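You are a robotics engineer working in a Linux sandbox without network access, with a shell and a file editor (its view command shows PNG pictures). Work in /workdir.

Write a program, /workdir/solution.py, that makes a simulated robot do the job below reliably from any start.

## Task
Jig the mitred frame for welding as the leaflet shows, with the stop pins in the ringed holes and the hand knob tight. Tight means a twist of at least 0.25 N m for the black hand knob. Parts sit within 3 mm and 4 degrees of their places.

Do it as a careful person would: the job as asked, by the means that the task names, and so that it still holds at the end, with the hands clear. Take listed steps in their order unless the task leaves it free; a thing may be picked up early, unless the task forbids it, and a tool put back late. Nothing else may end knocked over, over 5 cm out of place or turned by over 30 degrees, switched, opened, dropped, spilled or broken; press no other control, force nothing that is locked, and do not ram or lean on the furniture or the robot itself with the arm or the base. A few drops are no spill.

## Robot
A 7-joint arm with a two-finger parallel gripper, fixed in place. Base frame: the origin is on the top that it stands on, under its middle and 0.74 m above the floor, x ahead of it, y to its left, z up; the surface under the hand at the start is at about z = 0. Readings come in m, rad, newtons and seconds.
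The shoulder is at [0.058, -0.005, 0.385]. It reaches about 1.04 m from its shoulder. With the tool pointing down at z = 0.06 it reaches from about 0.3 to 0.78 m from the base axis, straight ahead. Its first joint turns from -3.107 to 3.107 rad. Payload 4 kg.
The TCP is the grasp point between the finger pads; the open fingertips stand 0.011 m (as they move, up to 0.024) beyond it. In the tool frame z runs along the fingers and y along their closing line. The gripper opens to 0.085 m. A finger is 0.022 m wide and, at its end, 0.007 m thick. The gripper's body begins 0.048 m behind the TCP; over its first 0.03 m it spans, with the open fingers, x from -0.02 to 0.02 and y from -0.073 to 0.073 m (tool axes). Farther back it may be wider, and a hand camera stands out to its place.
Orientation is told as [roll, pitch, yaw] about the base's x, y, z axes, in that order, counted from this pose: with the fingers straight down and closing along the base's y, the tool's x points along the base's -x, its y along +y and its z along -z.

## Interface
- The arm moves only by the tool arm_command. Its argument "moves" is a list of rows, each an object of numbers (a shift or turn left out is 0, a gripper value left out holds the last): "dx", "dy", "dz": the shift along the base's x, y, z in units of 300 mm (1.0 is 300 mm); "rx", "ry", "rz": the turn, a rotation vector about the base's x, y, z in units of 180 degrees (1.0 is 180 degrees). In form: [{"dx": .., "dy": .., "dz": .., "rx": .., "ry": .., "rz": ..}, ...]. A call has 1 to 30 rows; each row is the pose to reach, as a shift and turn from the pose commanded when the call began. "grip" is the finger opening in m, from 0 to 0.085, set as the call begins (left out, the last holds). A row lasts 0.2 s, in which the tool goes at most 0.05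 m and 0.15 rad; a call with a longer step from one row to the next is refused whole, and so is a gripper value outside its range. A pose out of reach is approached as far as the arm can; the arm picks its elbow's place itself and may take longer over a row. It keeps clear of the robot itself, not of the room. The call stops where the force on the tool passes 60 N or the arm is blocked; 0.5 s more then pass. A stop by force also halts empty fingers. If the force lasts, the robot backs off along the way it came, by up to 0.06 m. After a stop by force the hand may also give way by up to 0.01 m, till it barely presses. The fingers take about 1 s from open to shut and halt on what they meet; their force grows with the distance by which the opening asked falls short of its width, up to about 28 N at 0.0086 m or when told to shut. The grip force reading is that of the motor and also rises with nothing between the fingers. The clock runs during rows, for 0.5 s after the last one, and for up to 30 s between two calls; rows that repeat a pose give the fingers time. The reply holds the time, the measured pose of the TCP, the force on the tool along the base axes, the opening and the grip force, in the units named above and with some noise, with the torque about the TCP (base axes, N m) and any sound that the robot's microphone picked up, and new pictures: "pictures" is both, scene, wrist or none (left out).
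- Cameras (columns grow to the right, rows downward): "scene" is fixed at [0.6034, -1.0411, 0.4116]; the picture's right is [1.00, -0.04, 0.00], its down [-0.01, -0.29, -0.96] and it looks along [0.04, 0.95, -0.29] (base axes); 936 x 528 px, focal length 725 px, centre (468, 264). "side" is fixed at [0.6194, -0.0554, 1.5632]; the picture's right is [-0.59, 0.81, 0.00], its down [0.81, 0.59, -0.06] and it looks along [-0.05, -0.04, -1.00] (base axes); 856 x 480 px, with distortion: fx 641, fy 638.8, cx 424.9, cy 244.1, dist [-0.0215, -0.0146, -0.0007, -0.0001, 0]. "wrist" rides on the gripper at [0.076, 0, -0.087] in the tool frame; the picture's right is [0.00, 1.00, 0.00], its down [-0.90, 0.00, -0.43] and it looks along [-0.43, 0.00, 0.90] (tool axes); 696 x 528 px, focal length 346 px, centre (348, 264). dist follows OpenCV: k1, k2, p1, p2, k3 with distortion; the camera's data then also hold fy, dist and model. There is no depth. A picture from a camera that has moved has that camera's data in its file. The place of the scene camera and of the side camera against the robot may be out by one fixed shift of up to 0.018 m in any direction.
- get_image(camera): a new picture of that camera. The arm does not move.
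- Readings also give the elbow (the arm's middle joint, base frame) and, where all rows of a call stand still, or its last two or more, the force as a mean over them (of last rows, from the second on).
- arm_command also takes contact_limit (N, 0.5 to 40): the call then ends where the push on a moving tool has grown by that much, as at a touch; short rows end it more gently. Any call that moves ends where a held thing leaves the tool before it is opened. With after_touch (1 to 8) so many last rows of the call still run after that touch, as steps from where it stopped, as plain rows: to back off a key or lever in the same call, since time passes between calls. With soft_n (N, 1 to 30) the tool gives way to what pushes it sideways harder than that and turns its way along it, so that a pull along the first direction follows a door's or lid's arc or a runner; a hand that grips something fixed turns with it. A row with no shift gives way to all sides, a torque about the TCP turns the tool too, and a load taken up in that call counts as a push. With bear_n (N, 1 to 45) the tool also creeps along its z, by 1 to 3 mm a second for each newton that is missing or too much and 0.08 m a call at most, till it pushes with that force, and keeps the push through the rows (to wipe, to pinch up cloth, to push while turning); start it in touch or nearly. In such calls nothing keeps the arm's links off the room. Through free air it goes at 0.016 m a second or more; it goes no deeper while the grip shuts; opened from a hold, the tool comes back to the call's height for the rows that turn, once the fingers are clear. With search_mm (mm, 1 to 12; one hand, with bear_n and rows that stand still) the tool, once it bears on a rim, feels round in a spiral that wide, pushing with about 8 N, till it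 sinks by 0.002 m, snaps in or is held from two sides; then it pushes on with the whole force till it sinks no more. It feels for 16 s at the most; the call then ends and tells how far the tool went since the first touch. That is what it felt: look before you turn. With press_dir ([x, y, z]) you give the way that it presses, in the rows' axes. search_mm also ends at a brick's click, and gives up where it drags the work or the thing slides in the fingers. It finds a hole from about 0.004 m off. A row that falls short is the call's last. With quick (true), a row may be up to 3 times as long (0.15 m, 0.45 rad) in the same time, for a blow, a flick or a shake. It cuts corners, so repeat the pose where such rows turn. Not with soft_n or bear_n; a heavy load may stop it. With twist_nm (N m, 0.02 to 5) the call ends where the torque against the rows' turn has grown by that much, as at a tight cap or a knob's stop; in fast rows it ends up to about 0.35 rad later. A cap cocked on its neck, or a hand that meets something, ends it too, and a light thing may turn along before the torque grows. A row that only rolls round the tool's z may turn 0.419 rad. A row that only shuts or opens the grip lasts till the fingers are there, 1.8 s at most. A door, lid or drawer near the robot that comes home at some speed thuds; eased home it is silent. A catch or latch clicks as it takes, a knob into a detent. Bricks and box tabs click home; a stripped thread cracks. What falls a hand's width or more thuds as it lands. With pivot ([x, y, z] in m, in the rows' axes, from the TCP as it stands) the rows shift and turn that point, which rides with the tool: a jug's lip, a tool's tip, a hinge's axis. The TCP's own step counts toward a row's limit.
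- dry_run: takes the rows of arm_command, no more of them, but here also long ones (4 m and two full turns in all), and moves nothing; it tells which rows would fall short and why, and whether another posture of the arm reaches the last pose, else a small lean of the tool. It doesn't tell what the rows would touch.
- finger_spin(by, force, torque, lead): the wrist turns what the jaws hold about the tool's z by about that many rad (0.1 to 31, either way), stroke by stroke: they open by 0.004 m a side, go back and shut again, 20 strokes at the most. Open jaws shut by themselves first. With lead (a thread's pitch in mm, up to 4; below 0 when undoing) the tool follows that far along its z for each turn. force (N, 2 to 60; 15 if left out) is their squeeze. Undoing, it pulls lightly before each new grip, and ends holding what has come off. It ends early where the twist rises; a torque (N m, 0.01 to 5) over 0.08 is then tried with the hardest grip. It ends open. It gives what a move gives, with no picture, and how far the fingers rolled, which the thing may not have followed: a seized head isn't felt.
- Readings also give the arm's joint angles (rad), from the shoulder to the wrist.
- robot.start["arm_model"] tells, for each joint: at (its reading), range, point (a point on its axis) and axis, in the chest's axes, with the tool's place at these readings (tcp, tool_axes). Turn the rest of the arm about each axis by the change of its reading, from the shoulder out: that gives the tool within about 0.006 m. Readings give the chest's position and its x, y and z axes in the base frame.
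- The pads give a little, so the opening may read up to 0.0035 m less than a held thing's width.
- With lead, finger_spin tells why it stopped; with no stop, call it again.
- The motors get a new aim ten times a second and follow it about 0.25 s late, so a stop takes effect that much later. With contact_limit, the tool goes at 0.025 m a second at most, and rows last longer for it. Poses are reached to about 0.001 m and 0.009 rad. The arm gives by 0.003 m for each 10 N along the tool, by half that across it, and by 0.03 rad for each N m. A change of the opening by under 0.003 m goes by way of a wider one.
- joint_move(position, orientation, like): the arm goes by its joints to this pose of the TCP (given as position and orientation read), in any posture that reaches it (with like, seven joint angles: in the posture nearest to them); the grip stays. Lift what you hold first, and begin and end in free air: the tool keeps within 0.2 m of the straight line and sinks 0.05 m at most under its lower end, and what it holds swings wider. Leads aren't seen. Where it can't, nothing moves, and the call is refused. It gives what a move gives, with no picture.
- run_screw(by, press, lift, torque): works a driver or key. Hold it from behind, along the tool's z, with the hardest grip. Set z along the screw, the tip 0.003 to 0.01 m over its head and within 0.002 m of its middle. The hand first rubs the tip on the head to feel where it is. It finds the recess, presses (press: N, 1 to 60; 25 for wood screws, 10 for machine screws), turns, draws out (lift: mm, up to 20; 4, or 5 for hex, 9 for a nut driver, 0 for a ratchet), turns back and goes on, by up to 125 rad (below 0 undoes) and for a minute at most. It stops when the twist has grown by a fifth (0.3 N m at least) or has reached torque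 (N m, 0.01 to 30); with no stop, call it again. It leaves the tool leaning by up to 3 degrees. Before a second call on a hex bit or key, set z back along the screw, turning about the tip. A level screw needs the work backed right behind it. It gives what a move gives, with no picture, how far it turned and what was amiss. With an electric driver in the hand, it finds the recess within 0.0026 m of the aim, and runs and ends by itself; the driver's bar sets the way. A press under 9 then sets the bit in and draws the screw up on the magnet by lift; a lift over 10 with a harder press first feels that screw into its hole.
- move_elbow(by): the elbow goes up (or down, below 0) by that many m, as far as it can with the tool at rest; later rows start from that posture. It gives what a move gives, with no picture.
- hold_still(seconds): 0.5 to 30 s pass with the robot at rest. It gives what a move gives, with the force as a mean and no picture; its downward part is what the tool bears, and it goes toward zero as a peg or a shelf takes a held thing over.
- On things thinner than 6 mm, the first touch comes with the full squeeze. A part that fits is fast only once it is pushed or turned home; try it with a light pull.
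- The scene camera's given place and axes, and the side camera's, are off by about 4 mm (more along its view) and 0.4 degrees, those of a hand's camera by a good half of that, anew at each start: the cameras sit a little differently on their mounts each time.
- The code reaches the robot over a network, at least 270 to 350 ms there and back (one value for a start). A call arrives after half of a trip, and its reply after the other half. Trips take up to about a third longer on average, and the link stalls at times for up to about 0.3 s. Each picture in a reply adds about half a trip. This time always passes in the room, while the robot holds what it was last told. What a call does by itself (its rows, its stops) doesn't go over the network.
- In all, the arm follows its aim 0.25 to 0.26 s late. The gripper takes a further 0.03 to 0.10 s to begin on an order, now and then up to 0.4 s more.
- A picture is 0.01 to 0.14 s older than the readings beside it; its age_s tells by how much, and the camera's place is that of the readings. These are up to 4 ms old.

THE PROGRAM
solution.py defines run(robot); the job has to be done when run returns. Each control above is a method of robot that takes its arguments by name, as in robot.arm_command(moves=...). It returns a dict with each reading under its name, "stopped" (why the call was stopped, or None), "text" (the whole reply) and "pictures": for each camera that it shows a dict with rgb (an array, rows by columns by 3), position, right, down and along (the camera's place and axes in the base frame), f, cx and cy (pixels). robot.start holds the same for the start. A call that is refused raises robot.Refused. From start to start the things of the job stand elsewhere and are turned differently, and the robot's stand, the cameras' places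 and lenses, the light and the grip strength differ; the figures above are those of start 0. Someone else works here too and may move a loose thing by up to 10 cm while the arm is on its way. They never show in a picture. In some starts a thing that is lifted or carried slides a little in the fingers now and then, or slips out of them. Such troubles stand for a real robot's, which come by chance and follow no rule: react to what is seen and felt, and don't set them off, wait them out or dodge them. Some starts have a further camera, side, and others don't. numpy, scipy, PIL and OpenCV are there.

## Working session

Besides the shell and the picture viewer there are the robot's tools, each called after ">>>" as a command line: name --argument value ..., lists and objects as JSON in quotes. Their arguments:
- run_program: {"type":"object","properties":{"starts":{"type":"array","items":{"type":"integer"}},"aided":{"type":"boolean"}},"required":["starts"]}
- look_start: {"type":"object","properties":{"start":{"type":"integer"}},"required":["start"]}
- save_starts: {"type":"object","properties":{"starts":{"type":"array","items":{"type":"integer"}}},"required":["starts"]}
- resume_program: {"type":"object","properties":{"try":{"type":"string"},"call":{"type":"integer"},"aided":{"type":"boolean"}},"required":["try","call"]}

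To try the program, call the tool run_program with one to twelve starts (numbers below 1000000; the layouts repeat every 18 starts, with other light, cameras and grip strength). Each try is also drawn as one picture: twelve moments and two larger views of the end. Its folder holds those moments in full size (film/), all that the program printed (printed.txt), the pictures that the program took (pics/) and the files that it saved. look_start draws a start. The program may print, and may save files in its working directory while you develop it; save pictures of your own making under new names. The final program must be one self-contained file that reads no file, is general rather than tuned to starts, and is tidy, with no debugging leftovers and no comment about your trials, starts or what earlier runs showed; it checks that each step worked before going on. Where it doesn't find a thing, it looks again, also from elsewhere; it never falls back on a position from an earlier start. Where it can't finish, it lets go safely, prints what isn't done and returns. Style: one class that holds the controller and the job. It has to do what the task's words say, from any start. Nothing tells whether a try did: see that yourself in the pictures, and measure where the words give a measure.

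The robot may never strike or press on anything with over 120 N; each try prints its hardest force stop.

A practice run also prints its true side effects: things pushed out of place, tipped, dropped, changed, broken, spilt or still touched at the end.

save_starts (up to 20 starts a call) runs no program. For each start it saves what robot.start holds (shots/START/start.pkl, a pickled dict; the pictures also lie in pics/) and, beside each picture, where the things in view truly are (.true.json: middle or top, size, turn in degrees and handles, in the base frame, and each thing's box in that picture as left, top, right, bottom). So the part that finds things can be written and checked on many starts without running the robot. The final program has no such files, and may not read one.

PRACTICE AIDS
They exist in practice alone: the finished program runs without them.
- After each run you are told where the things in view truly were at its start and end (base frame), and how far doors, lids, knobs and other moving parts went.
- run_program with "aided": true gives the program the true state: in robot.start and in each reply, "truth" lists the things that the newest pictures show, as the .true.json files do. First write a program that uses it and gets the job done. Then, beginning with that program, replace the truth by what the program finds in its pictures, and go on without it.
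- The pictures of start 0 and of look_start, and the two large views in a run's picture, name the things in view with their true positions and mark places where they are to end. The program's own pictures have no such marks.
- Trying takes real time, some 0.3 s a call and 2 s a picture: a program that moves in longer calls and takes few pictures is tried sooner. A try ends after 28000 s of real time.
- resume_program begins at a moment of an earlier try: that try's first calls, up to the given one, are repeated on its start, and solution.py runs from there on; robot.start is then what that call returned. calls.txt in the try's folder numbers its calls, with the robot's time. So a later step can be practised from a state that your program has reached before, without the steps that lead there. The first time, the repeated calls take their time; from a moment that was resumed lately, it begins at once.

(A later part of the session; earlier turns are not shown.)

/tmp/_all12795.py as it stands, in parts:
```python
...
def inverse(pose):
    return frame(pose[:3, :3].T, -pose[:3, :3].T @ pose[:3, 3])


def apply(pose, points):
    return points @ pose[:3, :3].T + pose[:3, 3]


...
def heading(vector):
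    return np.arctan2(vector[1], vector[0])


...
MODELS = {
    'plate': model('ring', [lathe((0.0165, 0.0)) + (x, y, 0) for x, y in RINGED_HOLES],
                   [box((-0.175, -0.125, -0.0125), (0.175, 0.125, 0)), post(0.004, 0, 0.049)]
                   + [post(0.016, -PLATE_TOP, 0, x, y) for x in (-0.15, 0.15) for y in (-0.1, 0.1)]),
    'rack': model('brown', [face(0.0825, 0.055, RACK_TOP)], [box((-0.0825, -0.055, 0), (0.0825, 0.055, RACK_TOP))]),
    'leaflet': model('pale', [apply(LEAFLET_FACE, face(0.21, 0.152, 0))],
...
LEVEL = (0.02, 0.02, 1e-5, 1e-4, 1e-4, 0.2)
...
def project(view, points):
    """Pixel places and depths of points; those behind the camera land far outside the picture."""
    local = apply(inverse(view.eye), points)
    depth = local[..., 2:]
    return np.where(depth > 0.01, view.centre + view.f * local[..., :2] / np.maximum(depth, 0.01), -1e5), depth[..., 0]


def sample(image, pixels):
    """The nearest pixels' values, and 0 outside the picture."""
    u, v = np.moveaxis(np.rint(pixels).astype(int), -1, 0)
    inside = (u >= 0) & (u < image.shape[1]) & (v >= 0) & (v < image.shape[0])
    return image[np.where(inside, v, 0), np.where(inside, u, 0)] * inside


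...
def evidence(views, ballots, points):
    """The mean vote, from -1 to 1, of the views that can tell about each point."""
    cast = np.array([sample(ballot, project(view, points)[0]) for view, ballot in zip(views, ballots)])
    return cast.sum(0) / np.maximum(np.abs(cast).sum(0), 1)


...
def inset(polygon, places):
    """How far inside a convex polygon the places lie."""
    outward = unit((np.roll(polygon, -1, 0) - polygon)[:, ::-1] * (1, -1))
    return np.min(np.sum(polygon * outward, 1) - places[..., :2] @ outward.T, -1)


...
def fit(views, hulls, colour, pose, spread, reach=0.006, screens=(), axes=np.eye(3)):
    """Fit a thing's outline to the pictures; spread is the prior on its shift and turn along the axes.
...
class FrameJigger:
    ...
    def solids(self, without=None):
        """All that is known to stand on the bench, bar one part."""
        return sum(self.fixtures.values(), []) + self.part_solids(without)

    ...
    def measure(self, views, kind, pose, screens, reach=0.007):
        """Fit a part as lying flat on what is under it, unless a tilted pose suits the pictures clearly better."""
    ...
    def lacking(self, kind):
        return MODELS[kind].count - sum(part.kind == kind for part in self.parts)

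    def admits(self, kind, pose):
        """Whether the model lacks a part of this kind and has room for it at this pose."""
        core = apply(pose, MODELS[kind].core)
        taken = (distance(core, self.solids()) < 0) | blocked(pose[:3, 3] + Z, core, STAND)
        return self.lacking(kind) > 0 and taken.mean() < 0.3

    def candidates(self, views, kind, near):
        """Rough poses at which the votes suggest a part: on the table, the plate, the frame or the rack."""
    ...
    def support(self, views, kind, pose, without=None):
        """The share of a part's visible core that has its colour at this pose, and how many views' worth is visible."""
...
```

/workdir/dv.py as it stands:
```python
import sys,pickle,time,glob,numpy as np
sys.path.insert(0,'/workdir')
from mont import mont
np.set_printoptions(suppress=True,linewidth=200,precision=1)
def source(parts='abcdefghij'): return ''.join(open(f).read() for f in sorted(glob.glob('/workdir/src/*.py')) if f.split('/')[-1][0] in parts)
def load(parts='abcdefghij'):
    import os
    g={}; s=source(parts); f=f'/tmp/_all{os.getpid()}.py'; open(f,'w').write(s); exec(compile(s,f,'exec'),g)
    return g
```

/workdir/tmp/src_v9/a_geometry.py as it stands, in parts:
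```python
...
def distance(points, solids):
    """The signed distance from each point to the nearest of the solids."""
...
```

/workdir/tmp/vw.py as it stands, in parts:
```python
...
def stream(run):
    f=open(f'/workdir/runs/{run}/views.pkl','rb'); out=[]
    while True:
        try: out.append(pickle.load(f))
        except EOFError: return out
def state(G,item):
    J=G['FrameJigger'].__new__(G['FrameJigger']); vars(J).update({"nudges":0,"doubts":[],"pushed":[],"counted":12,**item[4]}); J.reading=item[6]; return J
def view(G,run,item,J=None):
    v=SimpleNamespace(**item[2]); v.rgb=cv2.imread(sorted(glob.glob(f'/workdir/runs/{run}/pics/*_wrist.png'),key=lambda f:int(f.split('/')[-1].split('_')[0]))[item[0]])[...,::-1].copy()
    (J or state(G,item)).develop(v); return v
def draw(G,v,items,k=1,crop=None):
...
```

```bash
cd /workdir/tmp && cat > t54.py <<'E'
# crops around a world point in every view that holds it: t54.py RUN x,y,z lo hi
from vw import *
G=dv.load(); globals().update(G)
r=sys.argv[1]; P=np.array(eval(sys.argv[2])); lo,hi=int(sys.argv[3]),int(sys.argv[4]); S=stream(r); ims=[]
for n in range(lo,hi+1):
    J=state(G,S[n-1]); v=SimpleNamespace(**S[n-1][2]); v.eye=v.hand@J.mount
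    u,d=project(v,P[None]); 
    if d[0]<0.05 or not(20<u[0,0]<676 and 20<u[0,1]<500): continue
    v=view(G,r,S[n-1],J)
    if not sample(v.clear,u)[0]: continue
    im=draw(G,v,[],2,(P,62,55)).copy(); cv2.putText(im,str(n),(3,18),0,0.6,(0,0,255),2); cv2.circle(im,(124,110),2,(0,0,255)); ims.append(cv2.resize(im,(248,220)))
while len(ims)%6: ims.append(0*ims[0])
cv2.imwrite(sys.argv[5],np.vstack([np.hstack(ims[i:i+6]) for i in range(0,min(len(ims),12),6)]))
E
python3 t54.py 032_start139 0.574,0.168,0.013 40 80 o1.png & python3 t54.py 032_start143 0.606,-0.008,0.012 62 82 o2.png; wait; python3 -c "
import cv2,numpy as np
cv2.imwrite('o.png',np.vstack([cv2.imread('o1.png'),cv2.imread('o2.png')]))"; grep -n "FORCED\|inspect pin.*NOT\|searched" ../runs/032_start139/dev.txt ../runs/032_start143/dev.txt | cut -c1-170;  grep -n "bridge" ../runs/032_start130/dev.txt | tail -22| cut -c1-190
```

```text
../runs/032_start139/dev.txt:16:[ 185.3 c80 v21] FORCED DROP pin (-151.8,62.5,49.3)
../runs/032_start139/dev.txt:23:[ 233.3 c107 v26] FORCED DROP pin (10.7,101.4,91.0)
../runs/032_start139/dev.txt:25:[ 245.3 c116 v28] inspect pin (621.6,-17.5,154.0) NOT FOUND known 11
../runs/032_start139/dev.txt:27:[ 285.4 c135 v36] searched; lacks ['pin']
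../runs/032_start139/dev.txt:58:[ 538.4 c270 v62] searched; lacks ['pin']
../runs/032_start139/dev.txt:60:[ 578.9 c289 v70] searched; lacks ['pin']
../runs/032_start139/dev.txt:62:[ 624.1 c312 v80] searched; lacks ['pin']
../runs/032_start143/dev.txt:10:[ 138.7 c54 v17] FORCED DROP pin (19.9,137.7,49.0)
../runs/032_start143/dev.txt:15:[ 190.3 c83 v27] searched; lacks []
../runs/032_start143/dev.txt:20:[ 227.3 c101 v30] FORCED DROP pin (92.9,110.1,51.8)
../runs/032_start143/dev.txt:24:[ 284.8 c133 v42] searched; lacks ['pin']
../runs/032_start143/dev.txt:61:[ 564.8 c293 v70] searched; lacks []
../runs/032_start143/dev.txt:62:[ 579.7 c299 v72] inspect pin (602.5,-10.8,16.9) NOT FOUND known 11
../runs/032_start143/dev.txt:65:[ 627.1 c323 v82] searched; lacks ['pin']
181:[1316.0 c697 v116] inspect bridge (313.6,473.9,130.9) moved(-12.2,66.5,-125.9) q0.99 err(-0.6,-0.6,-0.0) tilt 0/0 dyaw -0.4 known 12
182:[1325.2 c703 v118] inspect bridge (301.4,540.4,5.0) moved(0.1,0.4,0.0) q0.98 err(-0.4,-0.2,-0.0) tilt 0/0 dyaw -0.3 known 12
183:[1325.2 c703 v118]  plan bridge None err(-0.4,-0.2,-0.0) tilt 0/0 dyaw -0.3
184:[1325.2 c703 v118]  plan bridge None err(-0.4,-0.2,-0.0) tilt 0/0 dyaw -0.3
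186:[1363.9 c714 v119]  shoved bridge (9.3,-49.1,0.0) lean [ 0.1  0.2 27.9]
188:[1374.9 c721 v121] inspect bridge (310.8,491.6,5.0) moved(-2.5,-0.7,-0.0) q0.93 err(0.3,-0.0,-0.0) tilt 0/0 dyaw -0.0 known 12
189:[1374.9 c721 v121]  plan bridge None err(0.3,-0.0,-0.0) tilt 0/0 dyaw -0.0
190:[1374.9 c721 v121]  plan bridge None err(0.3,-0.0,-0.0) tilt 0/0 dyaw -0.0
192:[1422.5 c732 v122]  shoved bridge (4.2,-29.7,0.0) lean [-0.2  0.1 25.9]
193:[1431.6 c738 v124] inspect bridge (312.4,461.3,5.0) moved(-1.7,-0.0,-0.0) q0.97 err(-0.3,0.2,-0.0) tilt 0/0 dyaw -0.3 known 12
194:[1431.6 c738 v124]  plan bridge None err(-0.3,0.2,-0.0) tilt 0/0 dyaw -0.3
195:[1431.6 c738 v124]  plan bridge None err(-0.3,0.2,-0.0) tilt 0/0 dyaw -0.3
197:[1479.7 c748 v125]  shoved bridge (3.0,-29.9,0.0) lean [-0.3  0.1 26. ]
198:[1488.5 c754 v127] inspect bridge (313.7,431.4,5.0) moved(-1.8,-1.1,0.0) q0.80 err(-0.1,0.2,-0.0) tilt 0/0 dyaw -0.0 known 12
199:[1488.5 c754 v127]  plan bridge None err(-0.1,0.2,-0.0) tilt 0/0 dyaw -0.0
200:[1488.5 c754 v127]  plan bridge None err(-0.1,0.2,-0.0) tilt 0/0 dyaw -0.0
202:[1533.0 c763 v128]  shoved bridge (-18.4,7.4,0.0) lean [-4.5  0.1 15.8]
203:[1542.0 c769 v130] inspect bridge (293.5,437.6,5.0) NOT FOUND known 11
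205:[1580.4 c788 v138] searched; lacks ['bridge']
207:[1636.8 c811 v148] searched; lacks ['bridge']
209:[1676.2 c830 v156] searched; lacks ['bridge']
211:[1720.2 c853 v166] searched; lacks ['bridge']
```

View /workdir/tmp/o.png

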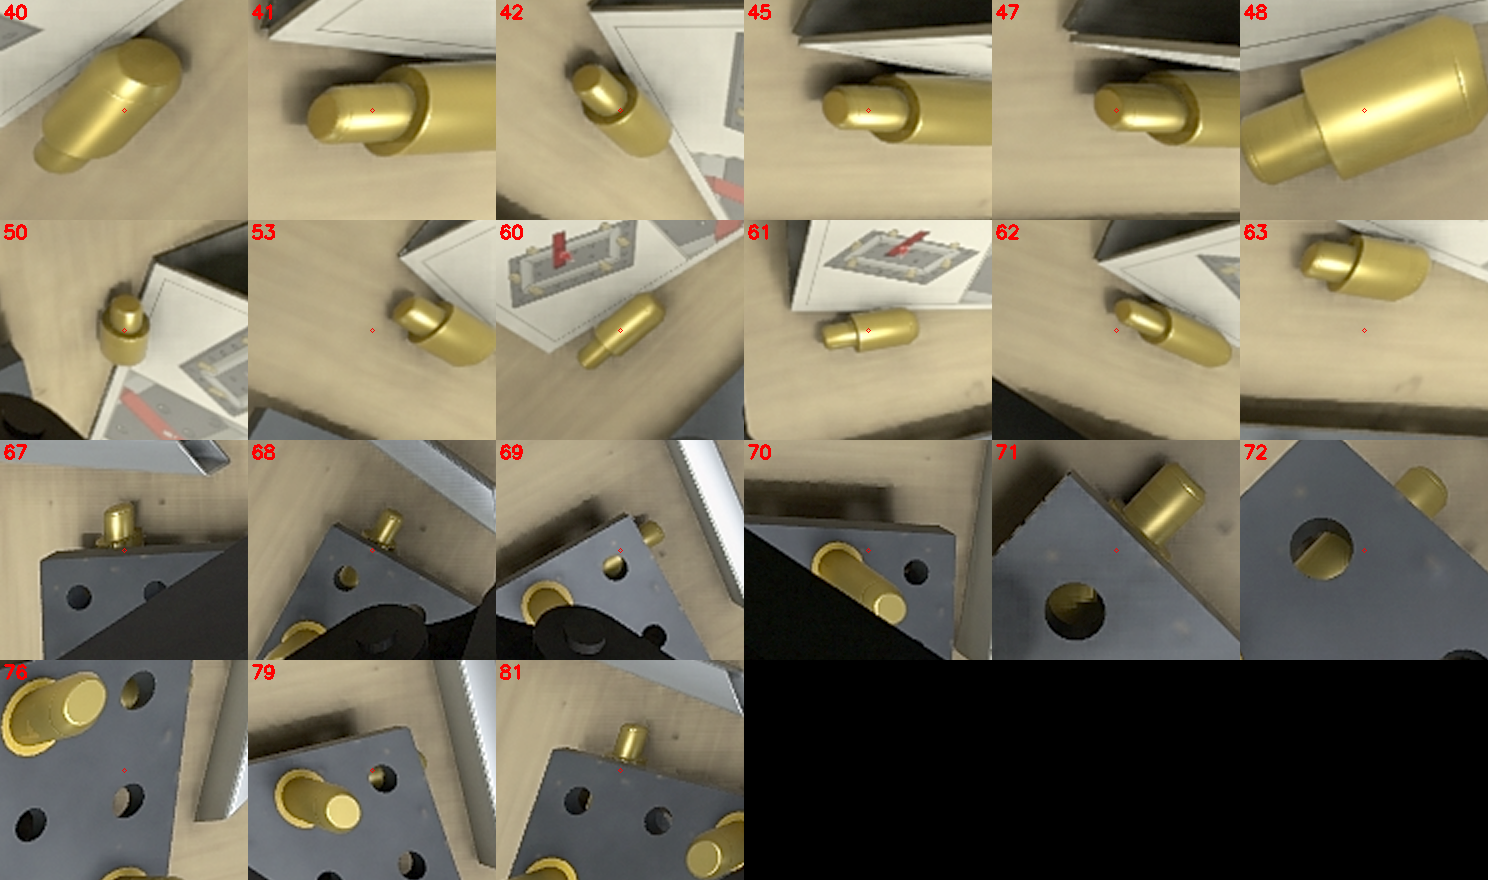

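```bash
cd /workdir/tmp && python3 - <<'E'
from vw import *
np.set_printoptions(suppress=True,precision=3,linewidth=200)
S=stream('032_start139')
for n in range(27,81):
    T=[t for t in S[n-1][5] if 'pin' in t['name'] and t['centre'][2]<0.02]
    if T: print(n,T[0]['centre'],T[0]['yaw'],end='; ')
print()
E
python3 - <<'E'
import sys; sys.path.insert(0,'/workdir/tmp')
import os; os.chdir('/workdir/tmp')
from vw import *
G=dv.load(); globals().update(G); np.set_printoptions(suppress=True,precision=3,linewidth=200)
r='032_start139'; S=stream(r); kind='pin'
for lo,hi in ((29,36),(53,62)):
  J=state(G,S[hi-1]); views=[view(G,r,it,J) for it in S[lo-1:hi]]
  P=np.array([0.574,0.168,0.013]); print('leaflet dist',distance(P,J.fixtures['leaflet']), 'inset',inset(J.bench,P), J.lacking('pin'))
  ballots,sifted,screens=J.ballots(views,'brass'),J.sifted(views,kind),J.solids(); out=[]
  print('evid',evidence(views,ballots,P[None]+[0,0,0.005]))
  for start in J.candidates(views,kind,None):
    pose,share,seen=J.measure(sifted,kind,start,screens); sup=J.support(views,kind,pose)
    out.append((share*min(seen,1)*sup[0],f'{(start[:3,3]-P)*1000} -> {(pose[:3,3]-P)*1000} zz {pose[2,2]:.2f} share {share:.2f} seen {seen:.1f} sup {np.array(sup)} admits {J.admits(kind,pose)}'))
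  for m,s in sorted(out,reverse=True)[:5]: print(f'  {m:.2f}',s)
E
python3 t13.py 032_start130:117,118,121,124,127,130; grep -n "LEAFLET\|'leaflet'" ../src/a_geometry.py
```

```text
27 [0.574, 0.168, 0.013] -139.0; 28 [0.574, 0.168, 0.013] -139.0; 29 [0.574, 0.168, 0.013] -139.0; 30 [0.574, 0.168, 0.013] -139.0; 31 [0.574, 0.168, 0.013] -139.0; 32 [0.574, 0.168, 0.013] -139.0; 33 [0.574, 0.168, 0.013] -139.0; 34 [0.574, 0.168, 0.013] -139.0; 35 [0.574, 0.168, 0.013] -139.0; 36 [0.574, 0.168, 0.013] -139.0; 37 [0.574, 0.168, 0.013] -139.0; 38 [0.574, 0.168, 0.013] -139.0; 39 [0.574, 0.168, 0.013] -139.0; 40 [0.574, 0.168, 0.013] -139.0; 41 [0.574, 0.168, 0.013] -139.0; 42 [0.574, 0.168, 0.013] -139.0; 43 [0.574, 0.168, 0.013] -139.0; 44 [0.574, 0.168, 0.013] -139.0; 45 [0.574, 0.168, 0.013] -139.0; 46 [0.574, 0.168, 0.013] -139.0; 47 [0.574, 0.168, 0.013] -139.0; 48 [0.574, 0.168, 0.013] -139.0; 49 [0.574, 0.168, 0.013] -139.0; 50 [0.574, 0.168, 0.013] -139.0; 51 [0.574, 0.168, 0.013] -139.0; 52 [0.574, 0.168, 0.013] -139.0; 53 [0.574, 0.168, 0.013] -139.0; 54 [0.574, 0.168, 0.013] -139.0; 55 [0.574, 0.168, 0.013] -139.0; 56 [0.574, 0.168, 0.013] -139.0; 57 [0.574, 0.168, 0.013] -139.0; 58 [0.574, 0.168, 0.013] -139.0; 59 [0.574, 0.168, 0.013] -139.0; 60 [0.574, 0.168, 0.013] -139.0; 61 [0.574, 0.168, 0.013] -139.0; 62 [0.574, 0.168, 0.013] -139.0; 63 [0.574, 0.168, 0.013] -139.0; 64 [0.574, 0.168, 0.013] -139.0; 65 [0.574, 0.168, 0.013] -139.0; 66 [0.574, 0.168, 0.013] -139.0; 67 [0.574, 0.168, 0.013] -139.0; 68 [0.574, 0.168, 0.013] -139.0; 69 [0.574, 0.168, 0.013] -139.0; 70 [0.574, 0.168, 0.013] -139.0; 71 [0.574, 0.168, 0.013] -139.0; 72 [0.574, 0.168, 0.013] -139.0; 73 [0.574, 0.168, 0.013] -139.0; 74 [0.574, 0.168, 0.013] -139.0; 75 [0.574, 0.168, 0.013] -139.0; 76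 [0.574, 0.168, 0.013] -139.0; 77 [0.574, 0.168, 0.013] -139.0; 78 [0.574, 0.168, 0.013] -139.0; 79 [0.574, 0.168, 0.013] -139.0; 80 [0.574, 0.168, 0.013] -139.0; 
leaflet dist -0.011451314626598263 inset 0.25314423798054353 1
evid [0.]
leaflet dist -0.011451314626598263 inset 0.25314423798054353 1
evid [0.]
267:LEAFLET_FACE = shift(0, -0.021, 0.1325) @ turn(X * np.radians(60))
282:    'leaflet': model('pale', [apply(LEAFLET_FACE, face(0.21, 0.152, 0))],
283:                     placed(LEAFLET_FACE, [box((-0.212, -0.155, -0.12), (0.212, 0.155, 0.002))])),
```

View /workdir/tmp/o.png

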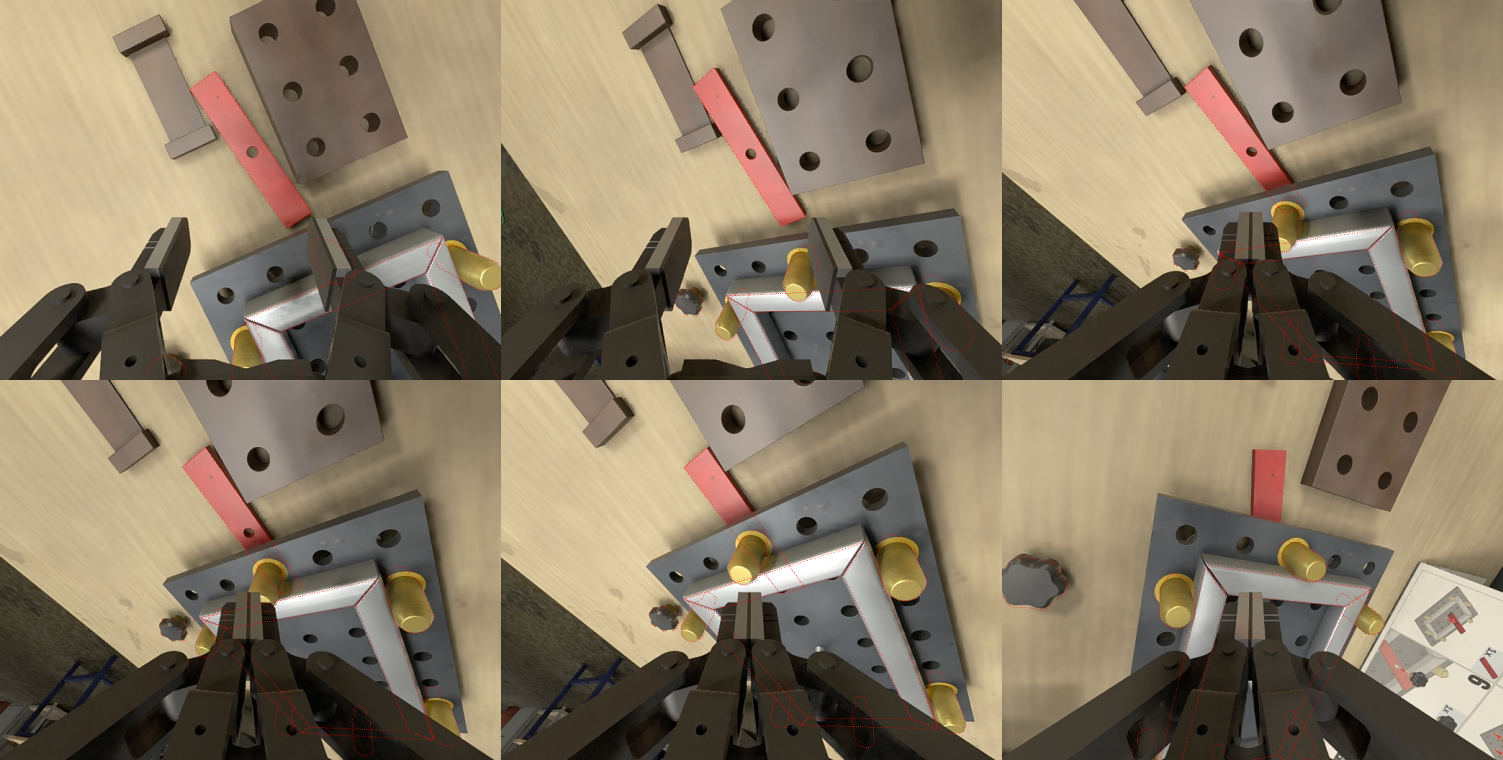

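```bash
cd /workdir/tmp && cat > t55.py <<'E'
from vw import *
import os
G=dv.load(); globals().update(G); np.set_printoptions(suppress=True,precision=1,linewidth=200)
for r in sorted(os.listdir('../runs')):
    if r<'019' or not os.path.exists(f'../runs/{r}/views.pkl'): continue
    f=open(f'../runs/{r}/views.pkl','rb'); S=[]
    try:
        for _ in range(15): S.append(pickle.load(f))
    except EOFError: continue
    J=state(G,S[14]); T=[t for it in S for t in it[5] if 'leaflet' in t['name']]
    if not T: print(r,'no truth'); continue
    t=T[0]; e=apply(inverse(J.leaflet),np.array(t['centre']))*1000
    views=[view(G,r,it,J) for it in S[:10]]
    _,share,seen=fit(views,MODELS['leaflet'].hulls,'pale',J.leaflet,LEVEL,0.003,J.fixtures['plate'])
    print(r,e,f"dyaw {(np.degrees(heading(J.leaflet[:3,0]))-t['yaw']+90)%180-90:.1f} share {share:.2f} seen {seen:.1f}")
E
python3 t55.py; python3 - <<'E'
from vw import *
G=dv.load(); globals().update(G)
r='032_start139'; S=stream(r); J=state(G,S[14]); ims=[]
for n in (2,3,4,7,8,9):
    v=view(G,r,S[n-1],J); ims.append(cv2.resize(draw(G,v,[(MODELS['leaflet'].hulls,J.leaflet,(0,0,255))]),None,fx=0.7,fy=0.7,interpolation=cv2.INTER_AREA))
cv2.imwrite('o.png',np.vstack([np.hstack(ims[:3]),np.hstack(ims[3:])]))
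E
```

```text
019_start77 [  0.2  -0.9 132.4] dyaw -0.4 share 0.70 seen 2.0
019_start81 [ -0.3   0.4 132.3] dyaw 0.2 share 0.71 seen 1.7
020_start37 [ -1.2  -0.8 132.3] dyaw -0.4 share 0.76 seen 1.5
020_start56 [ -0.7  -0.5 133.1] dyaw 0.2 share 0.69 seen 1.7
021_start56 [ -0.7  -0.5 133.1] dyaw 0.2 share 0.71 seen 0.2
022_start60 [  0.3   0.  132.4] dyaw -0.3 share 0.76 seen 1.9
022_start70 [ -0.7  -0.3 132.9] dyaw 0.4 share 0.74 seen 1.7
023_start78 [  0.2   0.4 132.4] dyaw -0.5 share 0.79 seen 1.9
023_start83 [ -0.2  -0.4 133. ] dyaw -0.4 share 0.72 seen 1.9
024_start65 [  0.3  -0.8 132.9] dyaw -0.4 share 0.68 seen 1.8
024_start66 [  0.5  -1.2 131.8] dyaw 0.1 share 0.74 seen 1.4
025_start101 [  0.   -0.2 132.7] dyaw -0.4 share 0.75 seen 1.9
025_start102 [  0.5  -1.4 132.4] dyaw 0.3 share 0.67 seen 1.4
026_start85 [ -0.3  -0.2 132.7] dyaw -0.4 share 0.76 seen 1.6
026_start87 [  1.3   0.9 131.6] dyaw 0.1 share 0.78 seen 1.9
027_start67 [ -0.5   0.7 132.4] dyaw -0.5 share 0.78 seen 1.5
027_start71 [  0.4   1.1 132.1] dyaw 0.4 share 0.76 seen 1.9
031_start112 [  1.8  -0.5 132.8] dyaw 0.3 share 0.69 seen 1.8
031_start117 [ -1.4  -0.1 132.3] dyaw 0.2 share 0.72 seen 1.7
031_start120 [ -2.5   7.4 132.2] dyaw 2.3 share 0.27 seen 1.4
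031_start121 [ -0.5   0.1 132.2] dyaw -0.3 share 0.78 seen 1.5
031_start123 [ -0.1   0.3 132.4] dyaw 0.1 share 0.70 seen 1.9
031_start125 [ -0.4  -0.2 132.5] dyaw 0.3 share 0.77 seen 1.8
032_start130 [  1.6  -1.2 132.5] dyaw 0.1 share 0.75 seen 1.8
032_start135 [ -1.6  -0.7 133.4] dyaw 0.1 share 0.67 seen 1.7
032_start138 [ -0.9  -1.8 132.8] dyaw 0.1 share 0.71 seen 1.4
032_start139 [  0.9   0.3 132.8] dyaw -0.3 share 0.77 seen 1.6
032_start141 [ -0.2   0.7 131.8] dyaw 0.1 share 0.77 seen 1.9
032_start143 [ -0.5  -0.4 133. ] dyaw 0.4 share 0.66 seen 2.0
```

View /workdir/tmp/o.png

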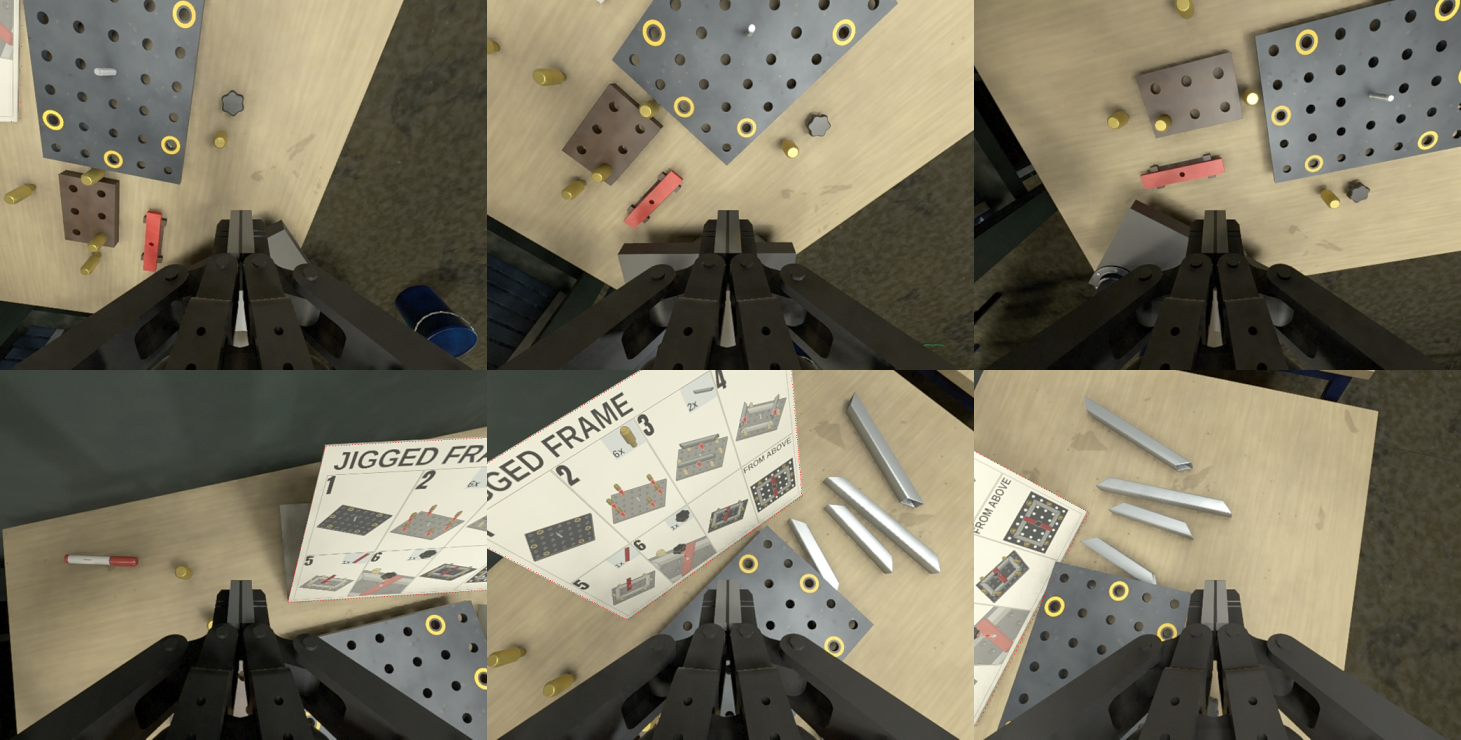

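```bash
cd /workdir/tmp && python3 - <<'E'
from vw import *
import os
for r in sorted(os.listdir('../runs')):
    if r<'019' or not os.path.exists(f'../runs/{r}/views.pkl'): continue
    S=stream(r); last=None; out=[]
    for it in S:
        for t in it[5]:
            if 'leaflet' in t['name']:
                c=np.array(t['centre'])
                if last is None or np.linalg.norm(c-last)>0.003: out.append((it[0],t['centre'],t['yaw'])); last=c
    if len(out)>1 or '139' in r: print(r,out)
E
python3 - <<'E'
from vw import *
G=dv.load(); globals().update(G)
r='032_start139'; S=stream(r); J=state(G,S[14]); ims=[]
print(apply(inverse(J.leaflet),np.array([0.574,0.168,0.013])), J.fixtures['leaflet'])
for n in (27,28,40,42,60,61):
    v=view(G,r,S[n-1],J); ims.append(cv2.resize(draw(G,v,[(MODELS['leaflet'].hulls,J.leaflet,(0,0,255))]),None,fx=0.7,fy=0.7,interpolation=cv2.INTER_AREA))
cv2.imwrite('o.png',np.vstack([np.hstack(ims[:3]),np.hstack(ims[3:])]))
E
```

```text
019_start77 [(3, [0.594, 0.23, 0.133], -40.0), (58, [0.598, 0.237, 0.133], -39.0)]
027_start67 [(7, [0.735, 0.081, 0.133], -54.0), (67, [0.743, 0.089, 0.133], -52.0)]
031_start121 [(8, [0.735, 0.081, 0.133], -54.0), (27, [0.742, 0.086, 0.133], -56.0)]
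032_start130 [(2, [0.642, 0.231, 0.133], -92.0), (62, [0.648, 0.231, 0.133], -91.0)]
032_start139 [(7, [0.735, 0.08, 0.133], -54.0), (27, [0.753, 0.091, 0.133], -58.0)]
[-0.2 -0.1  0. ] [(array([[ 0.6,  0.4, -0.7,  0.8],
       [-0.8,  0.3, -0.5,  0.1],
       [-0. ,  0.9,  0.5,  0.1],
       [ 0. ,  0. ,  0. ,  1. ]]), array([0.2, 0.2, 0.1]), 0.0)]
```

View /workdir/tmp/o.png

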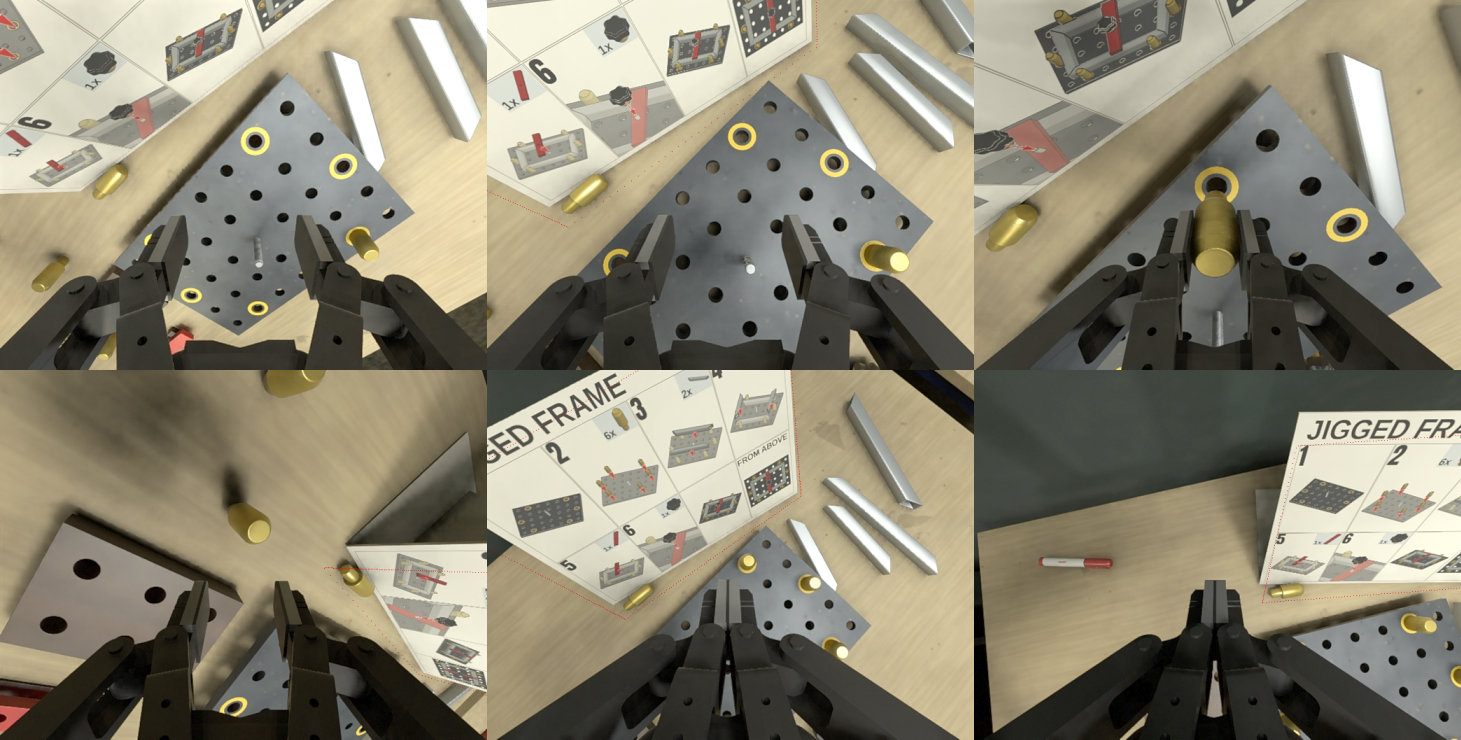

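```bash
cd /workdir && sed -n '/^HANDLING\|^def grips\|^def handling/,$p' src/a_geometry.py | head -110; cat tmp/ed.py
```

```text
def grips(width, points, pitches, depths, rolls={0: 0}, bases=(np.eye(4),)):
    """Ways to hold a part: (tool pose in the part's frame, width held, the open fingers' gap to it, how poor it is).

    The choices come as {value: cost}; depth is how far the held point lies beyond the TCP.
    """
    return [(shift(*point) @ base @ turn(X * np.radians(roll)) @ turn(Y * np.radians(pitch)) @ OUTWARD
             @ shift(z=-depth), width, gap, points[point] + pitches[pitch] + depths[depth] + rolls[roll] + GAPS[gap])
            for point, base, pitch, depth, roll, gap in product(points, bases, pitches, depths, rolls, GAPS)]


def both_ways(costs):
    return {sign * value: cost for value, cost in costs.items() for sign in (1, -1)}


def along(axis, costs):
    return {tuple(axis * place): cost for place, cost in costs.items()}


def handling(ways, turns, rests, slots, slot_turns, way_in, leeway=(0.003, 0.003, 0.003), play=0.003):
    """How a kind of part is gripped and fitted.

    turns are those that leave it looking the same, and rests the ways to set it down. way_in lists the
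    (outward, up) offsets from its slot by which it is brought in; from the last of them it goes straight
    down. leeway is how far it may sit from its slot, and play how far the opening may be from the width held.
    """
    tools, widths, gaps, costs = map(np.array, zip(*ways))
    return SimpleNamespace(tools=tools, widths=widths, openings=np.round(widths + 2 * gaps, 3), costs=costs,
                           turns=np.array(turns), rests=rests, slots=slots, slot_turns=slot_turns, way_in=way_in,
                           leeway=np.array(leeway), play=play)


GAPS = {0.009: 0, 0.006: 0.15, 0.0035: 0.6}
PITCHES = both_ways({0: 0, 7: 0.02, 14: 0.04, 21: 0.06, 28: 0.1, 35: 0.2})
ROLLS = both_ways({0: 0, 6: 0.35, 12: 0.8})
STEEP = both_ways({45: 0.3, 60: 0.3, 75: 0.25, 90: 0.2, 105: 0.25, 120: 0.3, 135: 0.3})
SIDEWAYS = [turn(X * np.pi / 2), turn(-X * np.pi / 2)]
HANDLING = {
    'pin': handling(
        grips(0.025, along(Z, {0.012: 0, 0.021: 0.25, 0.002: 0.4, -0.005: 0.7}), {**PITCHES, **STEEP},
              {0.01: 0, 0.017: 0.2, 0.021: 0.4})
        + grips(0.0155, along(Z, {-0.023: 1.2}), STEEP, {0.017: 0, 0.021: 0.2})
        + grips(0.06, along(X, both_ways({0: 1.0, 0.007: 1.4})), both_ways({0: 0, 20: 0.1}),
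                {0.013: 0, 0.016: 0.2}, ROLLS, SIDEWAYS),
        spins(24), [shift(z=0.03), shift(z=0.0125) @ turn(Y * np.pi / 2)],
        [shift(x, y, 0.01) for x, y in RINGED_HOLES], spins(16), [(0, 0.04), (0, 0.023)]),
    'long': handling(
        grips(0.025, along(X, both_ways({0: 0, 0.012: 0.15, 0.024: 0.4})), PITCHES,
              {0.0165: 0, 0.02: 0.2}, bases=spins(2)),
        spins(1), [shift(z=0.0125)], [spin @ shift(0, 0.075, 0.0125) for spin in spins(2)], spins(1),
        [(-0.003, 0.054), (-0.002, 0.005), (0, 0.003)], (0.0011, 0.0012, 0.003)),
    'short': handling(
        grips(0.025, along(X, both_ways({0.03: 0, 0.038: 0.3, 0.015: 0.5, 0: 0.5})), PITCHES,
              {0.0165: 0, 0.02: 0.2}, bases=spins(2)),
        spins(1), [shift(z=0.0125)], [spin @ shift(0, 0.1247, 0.0125) for spin in spins(4)[1::2]], spins(1),
        [(0, 0.054), (0, 0.044)], (0.0014, 0.0014, 0.003)),
    'bridge': handling(
        grips(0.03, along(X, both_ways({0: 0.1, 0.012: 0, 0.024: 0.05, 0.032: 0.3})), PITCHES,
              {0.0175: 0, 0.02: 0.2, 0.0225: 0.6}, ROLLS)
        + grips(0.01, along(X, both_ways({0: 0.1, 0.015: 0.1, 0.03: 0.3})), PITCHES,
                {0.025: 0, 0.029: 0.3}, bases=SIDEWAYS),
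        spins(2), [shift(z=0.005), shift(z=0.0152) @ turn(X * np.radians(55))],
        [spins(4)[1] @ shift(z=0.03)], spins(2), [(0, 0.04), (0, 0.027)]),
    'knob': handling(
        grips(0.041, along(Z, {0.007: 0}), PITCHES, {0.014: 0, 0.019: 0.2, 0.0215: 0.7}, ROLLS)
        + grips(0.041, along(Z, {0.007: 0.3, 0.003: 0.4}), STEEP, {0.014: 0, 0.018: 0.2, 0.0215: 0.4}),
        spins(24), [shift(z=0.014), shift(z=0.0205) @ turn(Y * np.pi / 2)],
        [spins(4)[1] @ shift(z=0.058)], spins(2), [(0, 0.022), (0, 0.008)], play=0.006),
}
KNOB_HOME = 0.049
STAND_OFF = 0.055
RELEASE = 0.012
SET_DOWN = [(0, 0.03), (0, 0.006)]
STANCES = np.array([frame(from_polar(0, 0, 0, *stance)[:3, :3]) for stance in
                    product(np.linspace(-0.6, 0.75, 19), np.linspace(-0.4, 0.4, 5), np.radians(range(-150, 151, 15)))])
# The ways to scan the bench: azimuths in degrees, and the radius, height and lean of the way out and the way back.
SCANS = [((-64, -32, 0, 32, 64), ((0.305, 0.375, 0.0), (0.33, 0.35, 0.57))),
         ((-48, -16, 16, 48), ((0.42, 0.375, -0.15), (0.46, 0.375, 0.45)))]
TRIES, STEPS = 7, 80

A,B,C,D,E_,F,G=[f'/workdir/src/{x}.py' for x in 'a_geometry b_vision c_class d_see e_move f_look g_job'.split()]
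H='/workdir/hooks.py'
def sub(f,a,b):
    s=open(f).read(); assert s.count(a)==1,(f,s.count(a),a); open(f,'w').write(s.replace(a,b))
def method(f,name,new):
    """Replace a whole method or function."""
    import re
    s=open(f).read(); m=re.search(r'^( *)def '+name+r'\(',s,re.M); assert m,(f,name)
    ind=m.group(1); rest=s[m.end():]; e=re.search(r'\n\n+(?= {0,%d}\S)'%len(ind),rest)
    end=m.end()+(e.start()+1 if e else len(rest))
    if not new.strip(): end=m.end()+(e.end() if e else len(rest))
    open(f,'w').write(s[:m.start()]+(new.strip('\n')+'\n' if new.strip() else '')+s[end:])
```

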